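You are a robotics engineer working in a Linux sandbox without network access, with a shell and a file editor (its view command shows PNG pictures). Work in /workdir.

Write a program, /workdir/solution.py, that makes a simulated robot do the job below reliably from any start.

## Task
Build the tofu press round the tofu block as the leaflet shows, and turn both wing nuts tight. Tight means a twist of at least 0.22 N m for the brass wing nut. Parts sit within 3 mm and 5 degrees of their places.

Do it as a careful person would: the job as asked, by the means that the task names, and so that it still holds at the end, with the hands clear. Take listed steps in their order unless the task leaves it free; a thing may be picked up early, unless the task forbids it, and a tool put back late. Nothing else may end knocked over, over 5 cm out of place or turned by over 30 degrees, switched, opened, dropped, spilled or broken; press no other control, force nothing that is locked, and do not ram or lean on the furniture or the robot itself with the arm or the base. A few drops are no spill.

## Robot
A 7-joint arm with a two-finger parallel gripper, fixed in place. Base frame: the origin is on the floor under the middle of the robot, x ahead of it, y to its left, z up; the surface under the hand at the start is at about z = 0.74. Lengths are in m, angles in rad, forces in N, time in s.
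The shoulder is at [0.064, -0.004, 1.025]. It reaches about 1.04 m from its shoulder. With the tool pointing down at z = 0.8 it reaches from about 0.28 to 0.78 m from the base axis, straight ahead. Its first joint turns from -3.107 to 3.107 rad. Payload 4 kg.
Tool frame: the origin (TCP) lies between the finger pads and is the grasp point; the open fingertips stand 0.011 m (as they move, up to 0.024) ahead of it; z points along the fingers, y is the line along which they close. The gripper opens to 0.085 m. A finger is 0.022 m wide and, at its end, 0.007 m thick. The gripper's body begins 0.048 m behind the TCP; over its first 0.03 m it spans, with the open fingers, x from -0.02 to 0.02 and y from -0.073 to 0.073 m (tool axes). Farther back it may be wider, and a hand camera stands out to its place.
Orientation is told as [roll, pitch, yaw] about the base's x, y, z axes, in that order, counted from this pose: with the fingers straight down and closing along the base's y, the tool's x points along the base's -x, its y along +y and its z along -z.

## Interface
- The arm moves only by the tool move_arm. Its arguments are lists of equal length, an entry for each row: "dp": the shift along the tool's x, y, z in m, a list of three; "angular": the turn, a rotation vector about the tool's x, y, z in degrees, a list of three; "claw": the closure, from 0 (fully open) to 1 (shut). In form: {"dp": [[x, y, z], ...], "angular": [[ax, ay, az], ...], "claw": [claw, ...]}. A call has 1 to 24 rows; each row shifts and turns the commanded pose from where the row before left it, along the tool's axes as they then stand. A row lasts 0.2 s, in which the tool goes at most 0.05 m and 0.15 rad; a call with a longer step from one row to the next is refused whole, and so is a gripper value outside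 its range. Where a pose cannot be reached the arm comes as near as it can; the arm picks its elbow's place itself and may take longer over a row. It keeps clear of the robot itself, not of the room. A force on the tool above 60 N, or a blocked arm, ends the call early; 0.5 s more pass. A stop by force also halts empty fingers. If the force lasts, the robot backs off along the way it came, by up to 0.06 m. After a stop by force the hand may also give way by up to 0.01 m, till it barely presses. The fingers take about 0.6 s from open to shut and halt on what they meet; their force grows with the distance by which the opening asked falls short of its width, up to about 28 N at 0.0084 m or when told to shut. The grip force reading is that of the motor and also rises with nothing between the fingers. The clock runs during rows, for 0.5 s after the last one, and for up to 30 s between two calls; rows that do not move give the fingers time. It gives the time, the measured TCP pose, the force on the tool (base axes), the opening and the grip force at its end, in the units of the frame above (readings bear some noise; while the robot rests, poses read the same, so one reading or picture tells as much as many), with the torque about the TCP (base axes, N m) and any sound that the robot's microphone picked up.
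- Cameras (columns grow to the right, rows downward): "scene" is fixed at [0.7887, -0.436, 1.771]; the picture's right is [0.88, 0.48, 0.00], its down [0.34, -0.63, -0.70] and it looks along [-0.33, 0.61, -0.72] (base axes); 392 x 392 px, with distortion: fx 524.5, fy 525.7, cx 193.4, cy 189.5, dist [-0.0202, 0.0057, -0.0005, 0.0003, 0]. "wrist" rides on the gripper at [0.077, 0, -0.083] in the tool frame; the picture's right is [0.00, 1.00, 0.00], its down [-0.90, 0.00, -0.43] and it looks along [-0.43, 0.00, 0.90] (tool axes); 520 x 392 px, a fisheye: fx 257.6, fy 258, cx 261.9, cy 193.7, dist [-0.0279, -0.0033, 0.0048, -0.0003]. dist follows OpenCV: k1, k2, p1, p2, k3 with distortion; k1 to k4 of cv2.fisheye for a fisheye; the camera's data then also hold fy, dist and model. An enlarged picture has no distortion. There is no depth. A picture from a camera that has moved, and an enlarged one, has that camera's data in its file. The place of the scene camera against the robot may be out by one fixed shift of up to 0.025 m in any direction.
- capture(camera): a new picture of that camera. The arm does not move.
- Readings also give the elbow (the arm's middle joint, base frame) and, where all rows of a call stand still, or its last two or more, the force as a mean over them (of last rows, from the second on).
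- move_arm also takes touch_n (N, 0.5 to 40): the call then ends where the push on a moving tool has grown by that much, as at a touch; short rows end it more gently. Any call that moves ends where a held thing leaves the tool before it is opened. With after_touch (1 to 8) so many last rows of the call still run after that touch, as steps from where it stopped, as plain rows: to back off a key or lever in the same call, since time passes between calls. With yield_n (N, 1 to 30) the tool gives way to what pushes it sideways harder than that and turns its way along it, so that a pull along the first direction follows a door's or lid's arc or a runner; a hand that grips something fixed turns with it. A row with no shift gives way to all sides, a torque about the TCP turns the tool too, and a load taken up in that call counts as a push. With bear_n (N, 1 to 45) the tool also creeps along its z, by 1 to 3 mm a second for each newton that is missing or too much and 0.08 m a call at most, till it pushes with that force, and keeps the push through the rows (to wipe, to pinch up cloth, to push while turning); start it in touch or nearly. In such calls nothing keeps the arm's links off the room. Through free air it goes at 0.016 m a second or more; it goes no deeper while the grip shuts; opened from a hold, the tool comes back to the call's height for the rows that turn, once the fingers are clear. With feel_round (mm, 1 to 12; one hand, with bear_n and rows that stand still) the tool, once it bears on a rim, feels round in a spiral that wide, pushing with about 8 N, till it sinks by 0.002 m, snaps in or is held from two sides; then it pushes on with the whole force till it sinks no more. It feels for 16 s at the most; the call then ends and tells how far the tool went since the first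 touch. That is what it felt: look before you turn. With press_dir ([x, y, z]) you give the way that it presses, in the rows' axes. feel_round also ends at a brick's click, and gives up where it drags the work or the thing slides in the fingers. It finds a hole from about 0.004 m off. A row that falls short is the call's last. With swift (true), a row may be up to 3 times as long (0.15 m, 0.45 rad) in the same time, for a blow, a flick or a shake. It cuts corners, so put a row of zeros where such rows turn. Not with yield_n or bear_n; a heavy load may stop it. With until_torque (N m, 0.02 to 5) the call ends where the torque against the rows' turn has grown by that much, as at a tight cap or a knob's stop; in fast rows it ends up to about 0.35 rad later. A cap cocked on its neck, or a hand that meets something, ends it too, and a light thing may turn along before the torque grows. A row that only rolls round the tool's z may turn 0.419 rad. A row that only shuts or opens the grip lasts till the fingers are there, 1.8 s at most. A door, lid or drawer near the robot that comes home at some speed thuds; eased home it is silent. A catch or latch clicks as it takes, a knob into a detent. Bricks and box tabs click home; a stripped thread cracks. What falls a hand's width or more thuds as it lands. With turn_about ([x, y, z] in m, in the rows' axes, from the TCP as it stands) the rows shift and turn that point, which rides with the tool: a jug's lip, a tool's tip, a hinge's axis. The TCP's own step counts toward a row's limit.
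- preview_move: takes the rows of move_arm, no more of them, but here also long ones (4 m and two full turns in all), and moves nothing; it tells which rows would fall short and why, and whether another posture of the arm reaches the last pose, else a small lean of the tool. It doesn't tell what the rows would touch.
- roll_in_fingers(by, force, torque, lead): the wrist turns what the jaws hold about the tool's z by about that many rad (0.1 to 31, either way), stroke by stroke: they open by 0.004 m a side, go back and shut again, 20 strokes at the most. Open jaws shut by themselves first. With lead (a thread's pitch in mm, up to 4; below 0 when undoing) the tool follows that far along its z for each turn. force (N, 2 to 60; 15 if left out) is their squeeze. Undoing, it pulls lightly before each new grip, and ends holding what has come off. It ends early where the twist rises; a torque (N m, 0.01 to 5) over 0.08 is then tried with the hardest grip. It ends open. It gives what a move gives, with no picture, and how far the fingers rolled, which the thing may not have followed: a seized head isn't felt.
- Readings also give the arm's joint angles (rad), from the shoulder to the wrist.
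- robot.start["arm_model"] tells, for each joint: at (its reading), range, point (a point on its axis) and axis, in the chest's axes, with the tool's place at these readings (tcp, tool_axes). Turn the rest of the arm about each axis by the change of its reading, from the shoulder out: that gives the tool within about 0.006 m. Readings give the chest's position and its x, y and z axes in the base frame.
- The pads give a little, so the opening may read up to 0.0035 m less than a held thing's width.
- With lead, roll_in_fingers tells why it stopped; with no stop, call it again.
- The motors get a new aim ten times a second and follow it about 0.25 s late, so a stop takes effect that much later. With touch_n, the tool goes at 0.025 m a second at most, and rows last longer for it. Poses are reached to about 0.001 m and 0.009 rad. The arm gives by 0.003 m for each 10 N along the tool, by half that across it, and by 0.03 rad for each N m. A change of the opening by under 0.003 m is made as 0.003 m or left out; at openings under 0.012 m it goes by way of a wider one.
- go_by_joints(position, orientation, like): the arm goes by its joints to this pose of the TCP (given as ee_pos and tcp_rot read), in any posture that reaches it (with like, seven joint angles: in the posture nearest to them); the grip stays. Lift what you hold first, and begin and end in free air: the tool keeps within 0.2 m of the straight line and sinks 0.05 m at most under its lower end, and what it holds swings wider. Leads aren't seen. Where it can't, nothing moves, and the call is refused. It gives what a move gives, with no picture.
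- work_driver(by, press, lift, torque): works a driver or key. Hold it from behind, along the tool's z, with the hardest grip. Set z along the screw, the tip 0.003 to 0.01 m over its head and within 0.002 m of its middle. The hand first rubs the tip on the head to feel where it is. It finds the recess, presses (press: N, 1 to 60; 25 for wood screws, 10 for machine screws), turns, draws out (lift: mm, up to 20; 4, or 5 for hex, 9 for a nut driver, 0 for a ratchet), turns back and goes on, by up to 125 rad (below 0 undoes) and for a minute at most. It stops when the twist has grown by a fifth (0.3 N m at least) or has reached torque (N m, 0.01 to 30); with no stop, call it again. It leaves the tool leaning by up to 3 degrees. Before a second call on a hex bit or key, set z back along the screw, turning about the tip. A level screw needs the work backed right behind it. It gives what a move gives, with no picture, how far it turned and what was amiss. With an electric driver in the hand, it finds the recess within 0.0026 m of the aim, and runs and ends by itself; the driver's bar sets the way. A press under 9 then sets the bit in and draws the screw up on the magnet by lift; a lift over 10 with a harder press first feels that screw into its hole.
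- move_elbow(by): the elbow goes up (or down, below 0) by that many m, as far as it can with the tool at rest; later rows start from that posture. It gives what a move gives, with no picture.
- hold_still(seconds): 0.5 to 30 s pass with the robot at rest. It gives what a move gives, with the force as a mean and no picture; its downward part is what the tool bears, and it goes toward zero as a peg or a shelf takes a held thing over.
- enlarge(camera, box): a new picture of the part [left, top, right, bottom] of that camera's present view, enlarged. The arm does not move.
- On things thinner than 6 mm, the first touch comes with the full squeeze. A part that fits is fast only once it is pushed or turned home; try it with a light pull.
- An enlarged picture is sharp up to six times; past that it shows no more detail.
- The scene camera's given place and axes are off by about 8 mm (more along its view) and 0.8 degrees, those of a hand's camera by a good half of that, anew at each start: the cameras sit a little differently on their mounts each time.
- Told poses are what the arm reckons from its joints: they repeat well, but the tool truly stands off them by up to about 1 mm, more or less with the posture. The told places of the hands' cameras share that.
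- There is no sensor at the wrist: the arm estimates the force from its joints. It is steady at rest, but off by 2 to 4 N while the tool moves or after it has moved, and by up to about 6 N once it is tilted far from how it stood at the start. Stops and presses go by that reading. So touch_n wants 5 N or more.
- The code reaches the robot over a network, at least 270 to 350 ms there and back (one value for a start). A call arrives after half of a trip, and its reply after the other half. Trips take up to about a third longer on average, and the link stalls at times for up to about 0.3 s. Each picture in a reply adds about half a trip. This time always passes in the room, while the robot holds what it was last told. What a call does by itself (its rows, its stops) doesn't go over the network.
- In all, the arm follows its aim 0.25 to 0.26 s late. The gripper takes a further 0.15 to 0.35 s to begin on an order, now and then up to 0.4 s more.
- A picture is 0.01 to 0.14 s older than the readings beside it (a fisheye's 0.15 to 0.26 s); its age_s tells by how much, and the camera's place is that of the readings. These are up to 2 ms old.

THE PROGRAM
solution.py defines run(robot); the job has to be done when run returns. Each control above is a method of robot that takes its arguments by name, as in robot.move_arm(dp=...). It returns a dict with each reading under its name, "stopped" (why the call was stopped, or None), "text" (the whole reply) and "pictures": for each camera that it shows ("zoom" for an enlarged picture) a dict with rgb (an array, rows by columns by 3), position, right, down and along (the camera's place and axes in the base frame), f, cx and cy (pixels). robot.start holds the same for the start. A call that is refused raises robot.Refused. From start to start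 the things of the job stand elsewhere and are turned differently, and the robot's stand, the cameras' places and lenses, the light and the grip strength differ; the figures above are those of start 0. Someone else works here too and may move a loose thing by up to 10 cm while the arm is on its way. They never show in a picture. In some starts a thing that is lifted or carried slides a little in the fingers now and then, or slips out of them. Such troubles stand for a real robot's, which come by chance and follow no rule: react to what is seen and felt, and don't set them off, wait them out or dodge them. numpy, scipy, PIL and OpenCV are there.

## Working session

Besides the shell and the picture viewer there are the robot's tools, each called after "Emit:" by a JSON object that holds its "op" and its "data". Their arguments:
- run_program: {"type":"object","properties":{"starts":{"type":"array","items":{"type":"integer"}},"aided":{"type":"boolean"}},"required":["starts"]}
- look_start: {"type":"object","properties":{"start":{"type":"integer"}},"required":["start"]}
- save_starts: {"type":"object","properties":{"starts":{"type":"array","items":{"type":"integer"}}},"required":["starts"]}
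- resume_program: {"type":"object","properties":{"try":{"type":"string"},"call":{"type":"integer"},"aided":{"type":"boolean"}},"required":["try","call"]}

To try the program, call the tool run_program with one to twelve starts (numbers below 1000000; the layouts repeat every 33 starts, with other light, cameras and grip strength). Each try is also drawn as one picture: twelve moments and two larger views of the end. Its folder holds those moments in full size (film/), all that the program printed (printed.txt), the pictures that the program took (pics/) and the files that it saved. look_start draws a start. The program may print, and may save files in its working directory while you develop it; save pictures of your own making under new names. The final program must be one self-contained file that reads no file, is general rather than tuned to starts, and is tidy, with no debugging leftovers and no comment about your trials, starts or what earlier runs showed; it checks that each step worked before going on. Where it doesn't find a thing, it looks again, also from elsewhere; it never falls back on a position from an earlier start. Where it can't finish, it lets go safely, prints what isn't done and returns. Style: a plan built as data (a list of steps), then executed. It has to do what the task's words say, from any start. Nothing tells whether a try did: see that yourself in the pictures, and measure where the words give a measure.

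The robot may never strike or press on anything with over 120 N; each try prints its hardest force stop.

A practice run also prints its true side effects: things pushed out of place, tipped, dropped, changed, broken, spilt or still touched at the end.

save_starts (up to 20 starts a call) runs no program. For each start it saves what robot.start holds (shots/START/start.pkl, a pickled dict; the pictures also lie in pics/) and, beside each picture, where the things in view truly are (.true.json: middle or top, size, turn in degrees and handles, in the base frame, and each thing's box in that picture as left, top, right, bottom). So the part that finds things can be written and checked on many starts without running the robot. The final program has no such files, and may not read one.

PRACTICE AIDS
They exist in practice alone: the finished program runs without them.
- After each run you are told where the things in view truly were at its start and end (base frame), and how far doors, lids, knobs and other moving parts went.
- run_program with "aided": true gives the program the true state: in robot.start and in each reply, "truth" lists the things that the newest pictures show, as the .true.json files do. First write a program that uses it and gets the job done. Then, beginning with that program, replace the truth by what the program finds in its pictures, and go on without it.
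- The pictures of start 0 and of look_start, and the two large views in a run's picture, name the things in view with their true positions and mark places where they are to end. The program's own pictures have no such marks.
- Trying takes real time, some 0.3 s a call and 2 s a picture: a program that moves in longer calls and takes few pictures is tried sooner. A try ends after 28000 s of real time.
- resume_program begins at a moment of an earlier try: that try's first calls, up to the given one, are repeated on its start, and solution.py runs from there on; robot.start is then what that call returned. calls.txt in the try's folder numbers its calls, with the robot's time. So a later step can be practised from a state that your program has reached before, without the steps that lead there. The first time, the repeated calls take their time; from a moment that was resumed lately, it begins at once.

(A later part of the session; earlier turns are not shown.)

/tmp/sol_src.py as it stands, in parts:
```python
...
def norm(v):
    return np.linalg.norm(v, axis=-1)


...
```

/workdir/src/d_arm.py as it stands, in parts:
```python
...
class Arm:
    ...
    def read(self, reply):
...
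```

```bash
cd /workdir && md5sum solution.py runs/06[45]_*/solution.py && python3 -c "
for n in [2647,2981,3313,3646,3980,4313,4649,4979,5310,5640]: print(n, n%33)
" && ls runs/064_start2647/pics | wc -l && ls runs/064_start2647/pics | head -8 && head -c 900 runs/064_start2647/calls.txt && cat src/i_job.py
```

```text
fdd4ad8ecddf0977bda26830ac050fdf  solution.py
fdd4ad8ecddf0977bda26830ac050fdf  runs/064_start2647/solution.py
fdd4ad8ecddf0977bda26830ac050fdf  runs/064_start2981/solution.py
fdd4ad8ecddf0977bda26830ac050fdf  runs/064_start3313/solution.py
fdd4ad8ecddf0977bda26830ac050fdf  runs/064_start3646/solution.py
fdd4ad8ecddf0977bda26830ac050fdf  runs/064_start3980/solution.py
fdd4ad8ecddf0977bda26830ac050fdf  runs/064_start4313/solution.py
fdd4ad8ecddf0977bda26830ac050fdf  runs/065_start4649/solution.py
fdd4ad8ecddf0977bda26830ac050fdf  runs/065_start4979/solution.py
fdd4ad8ecddf0977bda26830ac050fdf  runs/065_start5310/solution.py
fdd4ad8ecddf0977bda26830ac050fdf  runs/065_start5640/solution.py
2647 7
2981 11
3313 13
3646 16
3980 20
4313 23
4649 29
4979 29
5310 30
5640 30
654
000_scene.json
000_scene.png
000_wrist.json
000_wrist.png
006_wrist.json
006_wrist.png
010_wrist.json
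010_wrist.png
1 0.9 s move_arm
2 2.3 s move_arm
3 13.8 s go_by_joints
4 15.2 s move_arm
5 15.5 s capture
6 18.3 s move_arm
7 19.7 s move_arm
8 19.9 s capture
9 22.7 s move_arm
10 24.1 s move_arm
11 24.4 s capture
12 27.2 s move_arm
13 28.6 s move_arm
14 30.6 s go_by_joints
15 32.0 s move_arm
16 32.3 s capture
17 35.1 s move_arm
18 36.5 s move_arm
19 36.8 s capture
20 39.6 s move_arm
21 41.0 s move_arm
22 41.3 s capture
23 51.9 s move_arm
24 57.2 s move_arm
25 58.6 s move_arm
26 58.9 s capture
27 59.4 s enlarge
28 63.1 s move_arm
29 64.5 s move_arm
30 64.8 s capture
31 65.3 s enlarge
32 70.7 s move_arm
33 72.1 s move_arm
34 74.5 s go_by_joints
35 75.9 s move_arm
36 76.2 s capture
37 76.7 s enlarge
38 81.5 s move_arm
39 82.9 s move_arm
40 83.2 s capture
41 83.6 s enlarge
42 87.6 s move_arm
43 91.2 s move_arm
44 92.6 s move_arm
45 94.8 s go_by_joints
46 96.2 s move_arm
47 96.5 s capture
48 97.0 s enlarge

# ---------------------------------------------------------------- the plan

class Survey:
    title = "finding all parts"

    def done(self, builder):
        return builder.rim is not None and not any(t.kind.grips for t in builder.missing())

    def do(self, builder):
        if builder.rim is None:
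            builder.survey()
        builder.find_missing()
        for thing in builder.missing():
            if thing.kind.grips:
                raise Trouble(f"the {thing.name} cannot be found")


@dataclass(frozen=True)
class Fit:
    seat: Seat

    @property
    def title(self):
        return f"fitting the {self.seat.name}"

    def done(self, builder):
        return builder.occupant(self.seat) is not None

    def do(self, builder):
        builder.install(self.seat)


@dataclass(frozen=True)
class Tighten:
    seat: Seat

    @property
    def title(self):
        return f"tightening the {self.seat.name}"

    def done(self, builder):
        return getattr(builder.occupant(self.seat), "tight", False)

    def do(self, builder):
        NutTurner(builder, builder.occupant(self.seat)).tighten()


class Inspect:
    title = "checking the finished press"

    def done(self, builder):
        return builder.inspected

    def do(self, builder):
        builder.review(builder.bed.middle)
        builder.inspected = True


def seat(name, kind, x, y, z, entry, turned=SAME, snug=False):
    return Seat(name, kind, shift(x * MM, y * MM, z * MM) @ turned, entry * MM, snug)


FIRST_NUT = seat("first wing nut", WING_NUT, STUD_X, 0, 124.5, 6)
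SECOND_NUT = seat("second wing nut", WING_NUT, -STUD_X, 0, 124.5, 6)
PLAN = [
    Survey(),
    Fit(seat("drain board", DRAIN_BOARD, 0, 0, RECESS_FLOOR, 4, snug=True)),
    Fit(seat("tofu", TOFU_BLOCK, 0, 0, 32, 3)),
    Fit(seat("first long board", LONG_BOARD, 0, 36, GROOVE_FLOOR, 8, snug=True)),
    Fit(seat("second long board", LONG_BOARD, 0, -36, GROOVE_FLOOR, 8, snug=True)),
    Fit(seat("first short board", SHORT_BOARD, 54, 0, BED_TOP, 61, QUARTER_TURN)),
    Fit(seat("second short board", SHORT_BOARD, -54, 0, BED_TOP, 61, QUARTER_TURN)),
    Fit(seat("lid", PRESS_LID, 0, 0, 73, 9)),
    Fit(seat("cross bar", CROSS_BAR, 0, 0, SHOULDER, 27)),
    Fit(FIRST_NUT),
    Tighten(FIRST_NUT),
    Fit(SECOND_NUT),
    Tighten(SECOND_NUT),
    Inspect(),
]
ATTEMPTS = 40


def execute(plan, builder):
    """Does the first step that is not done, again and again, recovering from troubles on the way."""
    attempts, trouble = collections.Counter(), None
    while pending := [step for step in plan if not step.done(builder)]:
        attempts[pending[0]] += 1
        if attempts[pending[0]] > ATTEMPTS:
            return
        try:
            if trouble:
                builder.recover(trouble)
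                trouble = None
            else:
                note("STEP", pending[0].title, len(builder.robot.log))
                pending[0].do(builder)
        except (Trouble, ValueError, builder.robot.Refused) as error:
            note("TROUBLE", str(error), len(builder.robot.log))
            print(f"While {pending[0].title}: {error}.")
            trouble = error


def withdraw(builder):
    """Leaves the hand empty and clear of everything."""
    for _ in range(3):
        try:
            if builder.load:
                builder.free_hand()
            builder.move(builder.aloft(lifted(builder.arm.tool, 0.05)), step=0.015)
            return
        except (Trouble, builder.robot.Refused) as error:
            print(f"While withdrawing: {error}.")


def run(robot):
    builder = Builder(robot, [step.seat for step in PLAN if isinstance(step, Fit)])
    try:
        execute(PLAN, builder)
    finally:
        withdraw(builder)
    undone = [step.title for step in PLAN if not step.done(builder)]
    print("Not done: " + "; ".join(undone) + "." if undone else "The press is built and both wing nuts are tight.")
```

```bash
cd /workdir && cat runs/064_start2647/pics/$(ls runs/064_start2647/pics | grep zoom.json | head -1) && echo && sed -n 1,169p src/a_kinds.py
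```

```text
{"position": [0.4583, 0.1879, 1.054], "right": [-0.9512, 0.0002, -0.3088], "down": [-0.0605, 0.9805, 0.1868], "along": [0.3027, 0.1964, -0.9326], "f": 559.4, "cx": 230.1, "cy": 344.3, "age_s": 0.178}


# ---------------------------------------------------------------- the parts and how they can be held

@dataclass(frozen=True, eq=False)
class Grip:
    """The tool's pose on a part, the part's width there, and how ill that grip suits it."""
    tool: np.ndarray
    width: float
    cost: float = 0.0

    def askew(self, angle):
        """The tool's pose if it is tipped sideways about the pads, so that the part must tip to meet them."""
        pads = shift(z=fingertip(self.width) - 5 * MM)
        return self.tool @ pads @ turn(x=angle) @ inv(pads)


def grips_from_above(width, tips, offset=0, lean=0, axes=SAME, cost=0.0):
    """Both grips with the fingertips `tips` mm over the underside, moved and leant towards the camera."""
    return [Grip(side @ axes @ shift(-offset * MM, 0, tips * MM) @ turn(y=-lean * DEG) @ DOWN
                 @ shift(z=-fingertip(width * MM)), width * MM, cost) for side in (SAME, HALF_TURN)]


def grips_all_round(shape, low, high, axis):
    """Grips on two opposite faces of a box (mm) in a shape, from every side, with enough of the pads on them."""
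    middle, half = np.add(high, low) / 2, np.subtract(high, low) / 2
    width, flat = 2 * half[axis] * MM, [k for k in range(3) if k != axis]
    axes = (turn(z=np.pi / 2), SAME, turn(x=np.pi / 2))[axis]
    pad = np.array(list(itertools.product(np.arange(-10.5, 11), [0], np.arange(-34.5, 0))))
    centre, needed, grips = shape.middle / MM - middle, min(60, 2 * np.prod(half[flat])), []
    for angle, side in itertools.product(np.arange(0, 360, 15) * DEG, (SAME, HALF_TURN)):
        frame = axes @ turn(y=angle) @ side
        ahead, short = np.sign(frame[:3, 2] + 1e-6), 2 + 11 * abs(frame[:3, 0])
        deepest = ahead * centre + shape.size / 2 / MM - short
        depths = [np.unique(np.minimum([7 - h, h + 6, h - short[k], *(d for d in range(-32, 33, 16) if abs(d) < h)],
                                       deepest[k]).round()) if k != axis else [0] for k, h in enumerate(half)]
        for tips in ahead * list(itertools.product(*depths)):
            points = (apply(frame, pad) + tips)[:, flat]
            touching = points[(abs(points) < half[flat]).all(1)]
            if len(touching) >= needed:
                cost = 3 * needed / len(touching) + norm(touching.mean(0) - centre[flat]) / 25
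                grips.append(Grip(shift(*(middle + tips) * MM) @ frame @ shift(z=-fingertip(width)), width, cost))
    return grips


def wing_pinches():
    """Grips on a nut's wing tips, at every lean and as deep as the table allows in each of its rests."""
    grips, leans = [], np.arange(-60, 61, 7.5) * DEG
    for angle, lean, side in itertools.product(np.arange(4) * np.pi / 2, leans, (SAME, HALF_TURN)):
        rest, slope = turn(x=angle), np.array([abs(np.sin(lean)), np.cos(lean)])
        room = rest[2, :3] @ WING_TIPS - apply(rest, NUT.points)[:, 2].min() - 1.4 * MM
        across = min(11 * MM, room / slope.sum())
        depth = min((room - across * slope[0]) / slope[1], 17 * MM)
        tool = (shift(*WING_TIPS) @ inv(rest) @ QUARTER_TURN @ side @ turn(y=lean) @ DOWN
                @ shift(np.sign(lean) * (11 * MM - across), 0, depth - fingertip(WING_SPAN)))
        grips.append(Grip(tool, WING_SPAN, 12 * MM / depth))
    return grips


class GripSet:
    def __init__(self, grips):
        self.all = grips
        self.tools, self.costs = np.array([g.tool for g in grips]), np.array([g.cost for g in grips])
        self.corners = np.array([hand(g.width).corners for g in grips])


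@dataclass(frozen=True, eq=False)
class Kind:
    """A sort of thing: `grips` serve to fit it, `pinches` to move it or turn it over."""
    name: str
    shape: Shape
    material: str
    count: int = 1
    grips: tuple = ()
    pinches: tuple = ()
    rests: tuple = (SAME,)
    reversible: bool = False
    soft: bool = False
    stand: "Kind" = None

    def fitting(self):
        return GripSet(self.grips)

    def handling(self):
        grips = [g for pinch in self.pinches for g in grips_all_round(self.shape, *pinch)]
        grips += wing_pinches() if self.shape is NUT else []
        return GripSet(self.grips + [g for g in grips if hand(g.width + 3 * MM).distance(
            apply(inv(g.tool), self.shape.points)).min() > 0])

    def resting(self, rest, x, y, yaw):
        """The pose with its middle over x, y, lying on the table in that way."""
        T = turn(z=yaw) @ rest @ pose(-self.shape.middle)
        return shift(x, y, TABLE_Z - apply(T, self.shape.points)[:, 2].min()) @ T


ON_FACE, ON_END, OVER = turn(x=np.pi / 2), turn(y=np.pi / 2), turn(x=np.pi)
QUARTER_TURN = turn(z=np.pi / 2)

ANY_SIDE = (SAME, ON_END, ON_FACE, OVER)

PRESS_BED = Kind("press bed", BED, "steel")
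BOARD_RACK = Kind("rack", RACK, "dark wood")
TOFU_DISH = Kind("dish", DISH, "blue")
LEAFLET_STAND = Kind("leaflet", LEAFLET, "white")
DRAIN_BOARD = Kind("drain board", DRAIN, "red wood", 1, grips_from_above(52, 5, 18, -15),
                   [((-45, -26, 0), (45, 26, 14), 1), ((-45, -26, 0), (45, 26, 14), 2)], ANY_SIDE)
TOFU_BLOCK = Kind("tofu", TOFU, "white", 1, grips_from_above(52, 7),
                  [((-44, -26, 0), (44, 26, 40), 1), ((-44, -26, 0), (44, 26, 40), 2)], ANY_SIDE[:3],
                  reversible=True, soft=True, stand=TOFU_DISH)
LONG_BOARD = Kind("long board", LONG, "pale wood", 2, grips_from_above(12, 53, 9),
                  [((-47, -6, 0), (47, 6, 68), 1), ((-47, -6, 0), (47, 6, 68), 2)], ANY_SIDE, stand=BOARD_RACK)
SHORT_BOARD = Kind("short board", SHORT, "pale wood", 2,
                   grips_from_above(12, 44, 15, 12) + grips_from_above(12, 44, -15, -12, cost=0.7),
                   [((-54, -6, 30), (54, 6, 60), 1), ((-29, -6, 0), (29, 6, 60), 1), ((-29, -6, 0), (29, 6, 60), 2)],
                   ANY_SIDE, stand=BOARD_RACK)
PRESS_LID = Kind("lid", LID, "pale wood", 1, grips_from_above(22, 12),
                 [((-61, -11, 8), (61, 11, 30), 1), ((-46, -28.5, 0), (46, 28.5, 8), 1),
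                  ((-46, -11, 0), (46, 11, 30), 2)], (SAME, ON_END, OVER))
CROSS_BAR = Kind("cross bar", BAR, "dark wood", 1, grips_from_above(28, 3),
                 [((-80, -14, 0), (80, 14, 14), 1), ((-80, -14, 0), (80, 14, 14), 2)], (SAME, ON_FACE), reversible=True)
WING_NUT = Kind("wing nut", NUT, "brass", 2,
                [grip for lean in (0, -13, -22)
                 for grip in grips_from_above(46, 2 - lean / 5, 0, lean, QUARTER_TURN, abs(lean) / 15)],
                [((-3, -9, 0), (3, 9, 12.5), 1)], (ON_FACE, SAME, OVER))
SCENE = (PRESS_BED, LEAFLET_STAND, TOFU_BLOCK, DRAIN_BOARD, CROSS_BAR, PRESS_LID, LONG_BOARD, SHORT_BOARD,
         WING_NUT, BOARD_RACK, TOFU_DISH)


@dataclass(frozen=True, eq=False)
class Seat:
    """A part's place in the bed's frame; it starts to go in `entry` above that, one end first if `snug`."""
    name: str
    kind: Kind
    place: np.ndarray
    entry: float
    snug: bool = False

    @property
    def places(self):
        return [self.place @ turn(z=angle * DEG) for angle in range(0, 360, 30 if self.kind is WING_NUT else 180)]

    @property
    def slack(self):
        return sigmas(2, 2, 11, 8, 8, 180) if self.kind is WING_NUT else sigmas(2.2, 2.2, 2.2, 3.5, 3.5, 3.5)


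def misfit(shape, actual, wanted):
    """How far the middle of a shape is from where it should be, and how far it is turned."""
    return twist(inv(wanted @ pose(shape.middle)) @ actual @ pose(shape.middle))


class Thing:
    """One thing. Its pose is None while unknown, and in the tool frame while it is held.

    A soft thing that has been `squeezed` may be narrower than its shape says.
    """

    def __init__(self, kind, place=None):
        self.kind, self.name, self.shape, self.pose = kind, kind.name, kind.shape, place
        self.held, self.seat, self.tight, self.squeezed = False, None, False, False

    @property
    def middle(self):
        return apply(self.pose, self.shape.middle)

    def resembles(self, other):
        return other is self or self.kind.material == other.kind.material == "pale wood"
```

```bash
cd /workdir && cat > dev/hidden.py <<'EOF'
"""Overlay the drain board's and the tofu's wanted outlines (from the true bed pose) on a try's own close pictures."""
import sys, glob, json, numpy as np, cv2
def load(p):
    c=json.load(open(p)); return c, cv2.imread(p[:-5]+'.png')
def proj(c,P):
    d=P-np.array(c['position']); z=d@c['along']
    return np.c_[c['cx']+c['f']*(d@c['right'])/z, c['cy']+c['f']*(d@c['down'])/z], z
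def rect(bed,hx,hy,z):
    x,y,a=bed; a=np.radians(a); R=np.array([[np.cos(a),-np.sin(a)],[np.sin(a),np.cos(a)]])
    q=np.array([[hx,hy],[-hx,hy],[-hx,-hy],[hx,-hy]])@R.T+[x,y]
    return np.c_[q,np.full(4,z)]
def pick(run,bed,z,test,hx,hy):
    best=[]
    for p in sorted(glob.glob(run+'/pics/*_zoom.json'),key=lambda p:int(p.split('/')[-1].split('_')[0])):
        c=json.load(open(p)); px,d=proj(c,rect(bed,hx,hy,z))
        if d.min()<0.15: continue
        im=cv2.imread(p[:-5]+'.png'); h,w=im.shape[:2]
        if px.min()<6 or px[:,0].max()>w-6 or px[:,1].max()>h-6: continue
        m=np.zeros((h,w),np.uint8); cv2.fillPoly(m,[proj(c,rect(bed,hx*.8,hy*.7,z))[0].astype(np.int32)],1)
        if test(im[m>0].astype(float)).mean()>0.6: best.append((p,px))
    return best
white=lambda v:(v.min(1)>0.70*v.max(1))&(v.max(1)>150)
red=lambda v:(v[:,2]>1.45*v[:,1])&(v[:,2]>60)
def tile(found,label):
    if not found:
        t=np.zeros((250,250,3),np.uint8)
    else:
        p,px=found[-1]; im=cv2.imread(p[:-5]+'.png'); mid=px.mean(0); half=0.85*np.ptp(px,axis=0).max()
        s=125/half; M=np.array([[s,0,125-s*mid[0]],[0,s,125-s*mid[1]]]); t=cv2.warpAffine(im,M,(250,250),flags=cv2.INTER_CUBIC)
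        cv2.polylines(t,[(((px-mid)*s+125)*16).astype(np.int32)],True,(0,255,0),1,cv2.LINE_AA,4)
        label+=' #'+p.split('/')[-1].split('_')[0]
    cv2.putText(t,label,(3,14),0,0.45,(0,0,0),3); cv2.putText(t,label,(3,14),0,0.45,(0,255,255),1)
    return t
beds=eval(sys.argv[1]); cols=[]
for n,bed in beds.items():
    run=sorted(glob.glob(f'runs/*_start{n}'))[-1]
    cols.append(np.vstack([tile(pick(run,bed,0.772,red,0.045,0.026),f'{n} drain'),tile(pick(run,bed,0.812,white,0.044,0.026),f'{n} tofu')]))
while len(cols)%5: cols.append(0*cols[0])
cv2.imwrite(sys.argv[2],np.vstack([np.hstack(cols[i:i+5]) for i in range(0,len(cols),5)]))
EOF
python3 dev/hidden.py "{2647:(.556,.208,140),2981:(.329,.453,-136),3313:(.597,.102,-51),3646:(.528,.128,-23.5),3980:(.419,.296,-6),4313:(.477,.129,-89),4649:(.578,.087,-37),4979:(.578,.087,-37),5310:(.597,-.008,58),5640:(.597,-.007,58)}" /tmp/hidden1.png
```

```text
(no output)
```

View /tmp/hidden1.png

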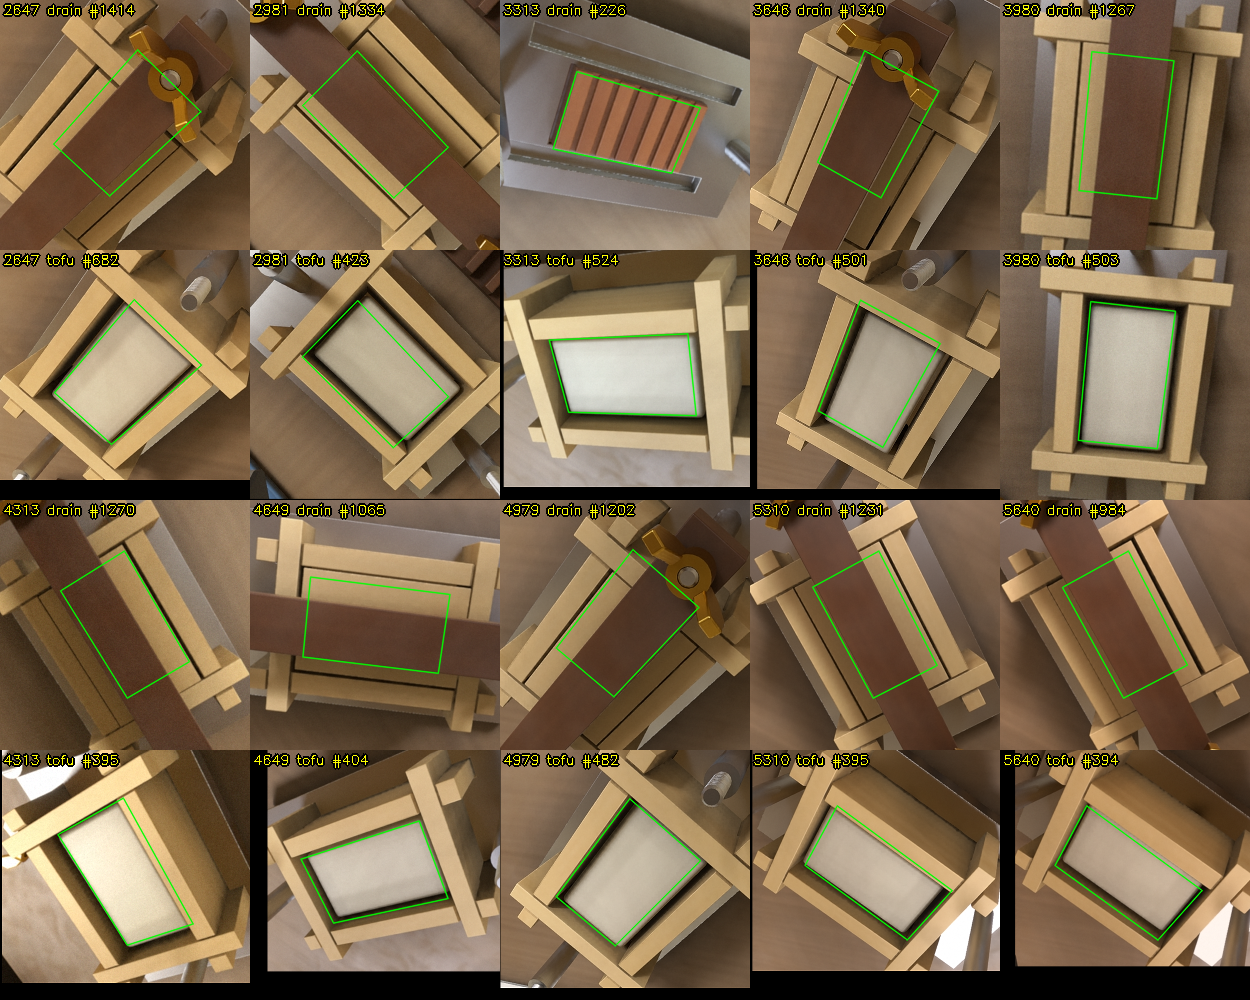

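```bash
cd /workdir && python3 - <<'EOF'
s=open('dev/hidden.py').read()
s=s.replace("""    cols.append(np.vstack([tile(pick(run,bed,0.772,red,0.045,0.026),f'{n} drain'),tile(pick(run,bed,0.812,white,0.044,0.026),f'{n} tofu')]))""",
"""    num=lambda f:int(f[0].split('/')[-1].split('_')[0])
    tofu=pick(run,bed,0.812,white,0.044,0.026); drain=[f for f in pick(run,bed,0.772,red,0.045,0.026) if num(f)<num(tofu[-1])]
    cols.append(np.vstack([tile(drain,f'{n} drain'),tile(tofu,f'{n} tofu')]))""")
open('dev/hidden.py','w').write(s)
EOF
python3 dev/hidden.py "{2647:(.556,.208,140),2981:(.329,.453,-136),3313:(.597,.102,-51),3646:(.528,.128,-23.5),3980:(.419,.296,-6),4313:(.477,.129,-89),4649:(.578,.087,-37),4979:(.578,.087,-37),5310:(.597,-.008,58),5640:(.597,-.007,58)}" /tmp/hidden2.png
cat > dev/offs.py <<'EOF'
import numpy as np
runs={
2647:((.556,.208,140),[(.533,.18),(.579,.236)],[(.514,.243),(.598,.173)],(.557,.208),(.557,.208),[(.489,.265),(.623,.152)]),
2981:((.329,.453,-136),[(.354,.427),(.304,.479)],[(.29,.416),(.367,.491)],(.329,.453),(.329,.453),[(.392,.514),(.266,.391)]),
3313:((.597,.102,-51),[(.569,.079),(.625,.124)],[(.563,.144),(.631,.06)],(.598,.103),(.597,.102),[(.652,.033),(.543,.171)]),
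3646:((.528,.128,-23.5),[(.543,.162),(.514,.096)],[(.578,.107),(.479,.15)],(.527,.128),(.529,.129),[(.609,.093),(.448,.163)]),
3980:((.419,.296,-6),[(.416,.26),(.423,.331)],[(.366,.301),(.473,.29)],(.419,.296),(.419,.295),[(.332,.305),(.507,.287)]),
4313:((.477,.129,-89),[(.513,.13),(.441,.128)],[(.478,.075),(.475,.182)],(.478,.129),(.478,.129),[(.475,.217),(.479,.041)]),
4649:((.578,.087,-37),[(.556,.058),(.6,.116)],[(.534,.119),(.621,.055)],(.577,.087),(.578,.087),[(.508,.14),(.649,.034)]),
4979:((.578,.087,-37),[(.557,.058),(.6,.116)],[(.535,.119),(.622,.054)],(.578,.087),(.578,.087),[(.508,.14),(.649,.034)]),
5310:((.597,-.008,58),[(.567,.012),(.628,-.026)],[(.626,.038),(.568,-.053)],(.597,-.007),(.597,-.007),[(.644,.067),(.55,-.082)]),
5640:((.597,-.007,58),[(.566,.011),(.627,-.027)],[(.625,.038),(.568,-.054)],(.598,-.008),(.598,-.008),[(.644,.067),(.551,-.082)])}
for n,(b,L,S,lid,bar,N) in runs.items():
    a=np.radians(b[2]); R=np.array([[np.cos(a),-np.sin(a)],[np.sin(a),np.cos(a)]])
    e=lambda ps,w:max(np.linalg.norm(abs((np.array(p)-b[:2])@R*1000)-w) for p in ps)
    print(n,'mm off: long %.1f short %.1f lid %.1f bar %.1f nuts %.1f'%(e(L,(0,36)),e(S,(54,0)),e([lid],(0,0)),e([bar],(0,0)),e(N,(88,0))))
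EOF
python3 dev/offs.py
```

```text
2647 mm off: long 0.4 short 0.7 lid 1.0 bar 1.0 nuts 0.7
2981 mm off: long 0.1 short 1.0 lid 0.0 bar 0.0 nuts 0.9
3313 mm off: long 0.7 short 0.0 lid 1.4 bar 0.0 nuts 1.5
3646 mm off: long 1.2 short 0.7 lid 1.0 bar 1.4 nuts 0.7
3980 mm off: long 0.8 short 1.0 lid 0.0 bar 1.0 nuts 0.6
4313 mm off: long 0.4 short 1.4 lid 1.0 bar 1.0 nuts 0.5
4649 mm off: long 0.4 short 1.0 lid 1.0 bar 0.0 nuts 0.7
4979 mm off: long 0.7 short 1.0 lid 0.0 bar 0.0 nuts 0.7
5310 mm off: long 1.2 short 0.9 lid 1.0 bar 1.0 nuts 0.7
5640 mm off: long 1.2 short 1.3 lid 1.4 bar 1.4 nuts 0.7
```

View /tmp/hidden2.png

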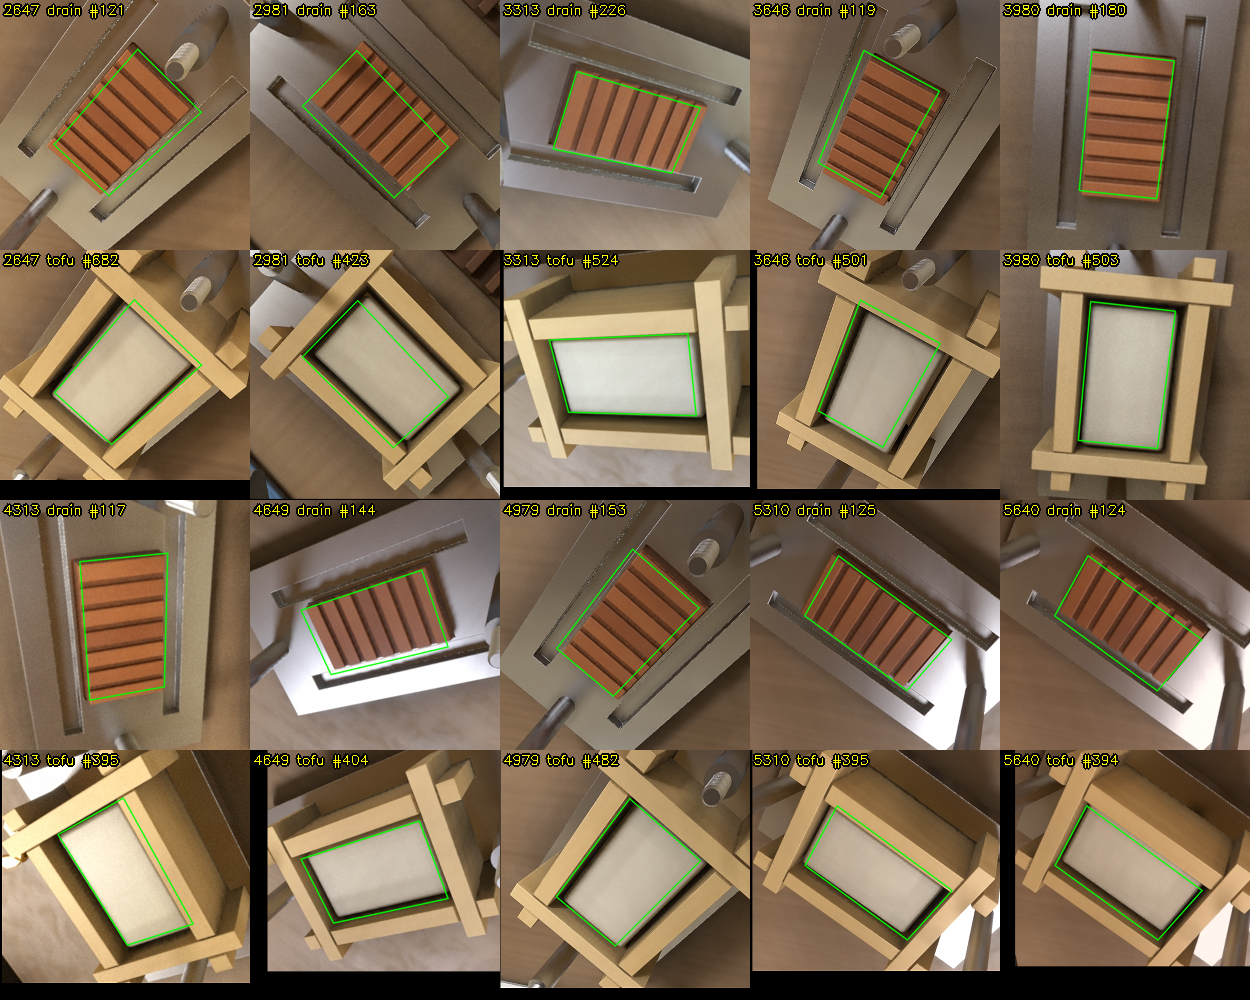

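```bash
cd /workdir && sed -n 1,268p src/b_vision.py
```

```text
# ---------------------------------------------------------------- pictures and edge fitting

BLOOM, CREASE = 0.5, 0.5
WIDE_REACH = (3, 2, 1.2, 0.8, 0.6, 0.5)


class Camera:
    """The hand camera: its lens, where it is said to sit, and the error found in that."""

    def __init__(self, picture, tool):
        self.lens = picture
        self.mount = inv(tool) @ told_pose(picture)
        self.error = np.eye(4)

    def at(self, tool):
        return tool @ self.mount @ self.error


def told_pose(picture):
    T = np.eye(4)
    axes = np.array([picture["right"], picture["down"], picture["along"]], float).T
    T[:3, :3] = Rotation.from_matrix(axes).as_matrix()
    T[:3, 3] = picture["position"]
    return T


def to_pixels(lens, points):
    """Pixels of points given in the camera's frame. The fisheye's centre counts from a pixel's corner."""
    x, y, z = np.moveaxis(points, -1, 0)
    centre = np.array([lens["cx"], lens["cy"]])
    if lens.get("model") == "fisheye":
        centre = centre - 0.5
        radius = np.hypot(x, y) + 1e-12
        angle = np.minimum(np.arctan2(radius, z), 1.5)
        scale = angle * np.polyval(np.r_[lens["dist"][::-1], 1], angle ** 2) / radius
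    else:
        scale = 1 / np.maximum(z, 1e-4)
    return centre + np.stack([lens["f"] * x * scale, lens.get("fy", lens["f"]) * y * scale], -1)


def in_picture(lens, pixels, margin):
    height, width = lens["rgb"].shape[:2]
    inside = ((pixels >= margin) & (pixels <= np.array([width, height]) - 1 - margin)).all(-1)
    if lens.get("model") == "fisheye":
        inside &= norm(pixels - [lens["cx"], lens["cy"]]) < 0.5 * width - margin
    return inside


class View:
    """One picture of the hand camera, with the pose and the opening of the hand."""

    def __init__(self, picture, camera, opening):
        self.lens, self.camera = picture, camera
        self.tool = told_pose(picture) @ inv(camera.mount)
        self.hand = hand(opening).fingers
        self.rgb = cv2.GaussianBlur(picture["rgb"].astype(np.float32), (0, 0), 0.6)
        self.tone = 40 * np.log(self.rgb + 40)

    @property
    def eye(self):
        return self.camera.at(self.tool)

    def world(self, thing):
        return self.tool @ thing.pose if thing.held else thing.pose

    def pixels(self, points):
        return to_pixels(self.lens, apply(inv(self.eye), points))

    def sample(self, image, pixels):
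        flat = pixels.reshape(len(pixels), -1, 2).astype(np.float32)
        values = cv2.remap(image, flat[..., 0], flat[..., 1], cv2.INTER_LINEAR, borderMode=cv2.BORDER_REPLICATE)
        return values.reshape(pixels.shape[:-1] + image.shape[2:])

    def sees(self, points, things=(), margin=4):
        """Which points are in the picture and hidden neither by the hand nor by the things."""
        eye = self.eye[:3, 3]
        seen = in_picture(self.lens, self.pixels(points), margin)
        solids = [(self.tool, prism, 1.5 * MM) for prism in self.hand]
        solids += [(self.world(t), t.shape, 0.0) for t in things if t.pose is not None]
        for T, solid, grown in solids:
            back = inv(T)
            seen[seen] = ~solid.hides(apply(back, eye), apply(back, points[seen]), grown)
        return seen


class Edges:
    """The visible edge points of a thing in a view, and the contrast across each of them."""
    STEP = 0.5

    def __init__(self, view, thing, things, reach):
        shape, T, eye = thing.shape, view.world(thing), view.eye
        sight = unit(apply(inv(T), eye[:3, 3]) - shape.points)
        a, b = (shape.first * sight).sum(1), (shape.second * sight).sum(1)
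        outline = a * b < 0
        corner = unit(shape.first + shape.second)
        grazing = unit(np.cross(shape.tangents, sight))
        grazing *= np.sign((grazing * corner).sum(1))[:, None]
        bevel = np.where(shape.smooth, 0, shape.bevel)[:, None]
        local = shape.points + bevel * (np.where(outline[:, None], grazing, corner) - np.sqrt(2) * corner)
        keep = np.where(shape.smooth, outline, np.maximum(a, b) > 0.02)
        keep &= abs((shape.tangents * sight).sum(1)) < 0.97
        keep[keep] = view.sees(apply(T, shape.points[keep] + 0.15 * MM * corner[keep]), things)
        self.view, self.thing, self.count = view, thing, int(keep.sum())
        if not self.count:
            return
        local, self.outline, self.lengths = local[keep], outline[keep], shape.lengths[keep]
        points = apply(T, local)
        self.at = view.pixels(points)
        slope = np.stack([(view.pixels(points + 1e-5 * axis) - self.at) / 1e-5 for axis in np.eye(3)], -1)
        along = unit(np.einsum("nij,nj->ni", slope, shape.tangents[keep] @ T[:3, :3].T))
        self.across = np.c_[-along[:, 1], along[:, 0]]
        push = np.einsum("ni,nij->nj", self.across, slope)
        self.scale = norm(push)
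        own, seen = push @ T[:3, :3], push @ eye[:3, :3]
        self.sides = np.sign(local[:, 1])
        self.by_thing = np.c_[own, np.cross(local - shape.middle, own)]
        self.by_bloom = np.sign((own * grazing[keep]).sum(1)) * self.outline
        self.by_camera = -np.c_[seen, np.cross(apply(inv(eye), points), seen)]
        span = int(np.clip(reach * np.median(self.scale), 3, 70) / self.STEP)
        self.offsets = np.arange(-span, span + 1) * self.STEP
        steps = np.arange(-span - 2, span + 3) * self.STEP
        width = np.clip(self.lengths * self.scale / 2, 1, 5)[:, None, None, None]
        grid = (self.at[:, None, None] + steps[None, :, None, None] * self.across[:, None, None]
                + np.linspace(-1, 1, 5)[None, None, :, None] * width * along[:, None, None])
        profile = view.sample(view.tone, grid).mean(2)
        self.contrast = norm(profile[:, 4:] - profile[:, :-4])

    def peaks(self, reach):
        """For each point the offset in pixels of the likeliest edge nearby, and its contrast."""
        c = self.contrast
        near = np.exp(-0.5 * (self.offsets[1:-1] / np.maximum(reach * self.scale, 1.5)[:, None] / 0.6) ** 2)
        crest = (c[:, 1:-1] >= c[:, :-2]) & (c[:, 1:-1] > c[:, 2:])
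        rows, best = np.arange(len(c)), np.argmax(crest * np.sqrt(c[:, 1:-1]) * near, axis=1) + 1
        left, top, right = c[rows, best - 1], c[rows, best], c[rows, best + 1]
        fine = np.clip(0.5 * (left - right) / np.minimum(left - 2 * top + right, -1e-6), -0.5, 0.5)
        return self.offsets[best] + fine * self.STEP, top * crest[rows, best - 1]

    def support(self, moves, side=0):
        """How much contrast lies under the edges (all, or those of one side) after each of these small moves."""
        strength = self.contrast / (self.contrast + 6)
        strength = (strength - strength.mean(1, keepdims=True)) * (self.lengths * (self.sides * side >= 0))[:, None]
        index = np.rint((moves @ self.by_thing.T - self.offsets[0]) / self.STEP).astype(int)
        return strength[np.arange(self.count), np.clip(index, 0, len(self.offsets) - 1)].sum(1)


def nudge(thing, move):
    """Moves a thing by a small twist about its middle, in its own axes."""
    middle = pose(thing.shape.middle)
    thing.pose = thing.pose @ middle @ pose(move[:3], move[3:]) @ inv(middle)


def visible_edges(views, thing, things, reach):
    edges = [Edges(view, thing, things, reach) for view in views]
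    return [e for e in edges if e.count]


def sweep(views, thing, things, directions):
    """Tries a grid of moves along the given twists (each at full range) and takes the best."""
    directions = np.array(directions, float)
    reach = norm(directions[:, :3]).max() + norm(directions[:, 3:]).max() * norm(thing.shape.size) / 3
    edges = visible_edges(views, thing, things, 1.3 * reach)
    if not edges:
        return
    steps = np.linspace(-1, 1, 17)
    moves = np.array(list(itertools.product(steps, repeat=len(directions)))) @ directions
    for e in edges:
        blur = reach / 16 * np.median(e.scale) / e.STEP
        e.contrast = ndimage.maximum_filter1d(e.contrast, 2 * int(blur / 2) + 1, axis=1)
    nudge(thing, moves[np.argmax(sum(e.support(moves) for e in edges))])


def fit(views, free, things, camera_sigma=None, reaches=WIDE_REACH[1:]):
    """Refines poses so that the things' edges lie on those in the pictures.

    `free` maps each thing to how far it may be off, as six sigmas in its own axes. With
    `camera_sigma` the camera's error is refined too. Returns, for each thing, the share of its
    visible outline that was found and the length of that outline.
    """
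    own = [np.r_[sigma, BLOOM] for sigma in free.values()]
    sigmas = np.concatenate(own + ([camera_sigma] if camera_sigma is not None else []))
    moved = np.zeros(len(sigmas))
    for reach in np.array(reaches) * MM:
        rows, misses, weights, noises, found = [], [], [], [], {}
        for k, thing in enumerate(free):
            hit = total = 0.0
            for e in visible_edges(views, thing, things, 1.5 * reach):
                miss, contrast = e.peaks(reach)
                noise = np.hypot(0.3, 0.12 * MM * e.scale)
                row = np.zeros((e.count, len(sigmas)))
                row[:, 7 * k:7 * k + 7] = np.c_[e.by_thing, e.by_bloom]
                if camera_sigma is not None:
                    row[:, -6:] = e.by_camera
                miss = miss - e.by_bloom * moved[7 * k + 6]
                trust = contrast ** 2 / (contrast ** 2 + 16) * np.where(e.outline, 1, CREASE)
                rows.append(row)
                misses.append(miss)
                weights.append(trust * e.lengths / (15 * MM) / noise ** 2)
                noises.append(np.maximum(1.5 * noise, 0.3 * reach * e.scale))
                hit += e.lengths[e.outline & (contrast > 2) & (abs(miss) < 3 * noise)].sum()
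                total += e.lengths[e.outline].sum()
            found[thing] = (hit / max(total, 1e-9), total)
        if not rows:
            break
        rows, misses, weights, noises = map(np.concatenate, (rows, misses, weights, noises))
        step = np.zeros(len(sigmas))
        for _ in range(8):
            w = weights / (1 + ((misses - rows @ step) / noises) ** 2) ** 2
            step = np.linalg.solve(rows.T @ (rows * w[:, None]) + np.diag(sigmas ** -2.0),
                                   rows.T @ (w * misses) - moved / sigmas ** 2)
        moved += step
        for k, thing in enumerate(free):
            nudge(thing, step[7 * k:7 * k + 6])
        if camera_sigma is not None:
            views[0].camera.error = views[0].camera.error @ pose(step[-6:-3], step[-3:])
    fit.bloom = moved[6::7]
    return found


def sigmas(x, y, z, roll, pitch, yaw):
    """Six uncertainties, given in mm and degrees."""
    return np.r_[np.array([x, y, z]) * MM, np.array([roll, pitch, yaw]) * DEG]


def in_plane(normal, sliding, leaving, spinning, tipping):
    """Uncertainties (mm, degrees) of a thing that can slide and spin on a plane with this normal."""
    along = abs(normal) > 0.7
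    return sigmas(*np.where(along, leaving, sliding), *np.where(along, spinning, tipping))


def gauge(views, thing, things):
    """Finds both long faces of the squeezed tofu, and so its width; tells how well it then fits."""
    play, moves = sigmas(1, 1, 0.5, 0.5, 0.5, 1), np.outer(np.linspace(-12, 12, 97), sigmas(0, 1, 0, 0, 0, 0))
    results = [(fit(views, {thing: play}, things)[thing][0], thing.shape, thing.pose)]
    if edges := visible_edges(views, thing, things, 13 * MM):
        near, far = (sum(e.support(moves, side) for e in edges) for side in (-1, 1))
        widths = thing.shape.size[1] + moves[:, 1] - moves[:, 1:2]
        possible = (widths > 0.7 * TOFU.size[1]) & (widths < TOFU.size[1] + 0.1 * MM)
        faces = np.unravel_index(np.argmax(np.where(possible, near[:, None] + far, -np.inf)), widths.shape)
        thing.shape, thing.pose = tofu_block(widths[faces] / MM), thing.pose @ shift(y=moves[faces, 1].mean())
        results.append((fit(views, {thing: play}, things)[thing][0] - 0.03, thing.shape, thing.pose))
    note("    gauge", [(round(float(r[0]), 2), round(float(r[1].size[1]) * 1000, 1)) for r in results])
    share, thing.shape, thing.pose = max(results, key=lambda result: result[0])
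    return share


def track(views, thing, things, otherwise=None, inertia=0.0):
    """Follows a thing that may have slid on the table or between the pads; tells how well it fits.

    `otherwise` is another pose that it may have; `inertia` is a bonus for its having stayed put.
    """
    first, normal, second = thing.pose[:3, :3] if thing.held else thing.pose[[0, 2, 1], :3]
    before, sigma, zero = thing.pose, in_plane(normal, 4, 0.3, 5, 0.3), np.zeros(3)
    results = []
    for play, bonus in ((np.minimum(sigma, sigmas(*[0.12] * 6)), inertia), (sigma, 0)):
        thing.pose = before
        results.append((fit(views, {thing: play}, things)[thing][0] + bonus, thing.pose))
    for distance, angle in ((6 * MM, 7 * DEG), (13 * MM, 14 * DEG), (22 * MM, 14 * DEG)):
        thing.pose = before
        sweep(views, thing, things, [np.r_[first * distance, zero], np.r_[second * distance, zero],
                                     np.r_[zero, normal * angle]])
        results.append((fit(views, {thing: sigma}, things)[thing][0] - 4 * distance, thing.pose))
    thing.pose = before if otherwise is None else otherwise
    share = fit(views, {thing: sigmas(2, 2, 2, 5, 5, 5)}, things, reaches=WIDE_REACH)[thing][0]
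    results.append((share - 0.12 * (otherwise is None), thing.pose))
    share, thing.pose = max(results, key=lambda result: result[0])
    return share
```

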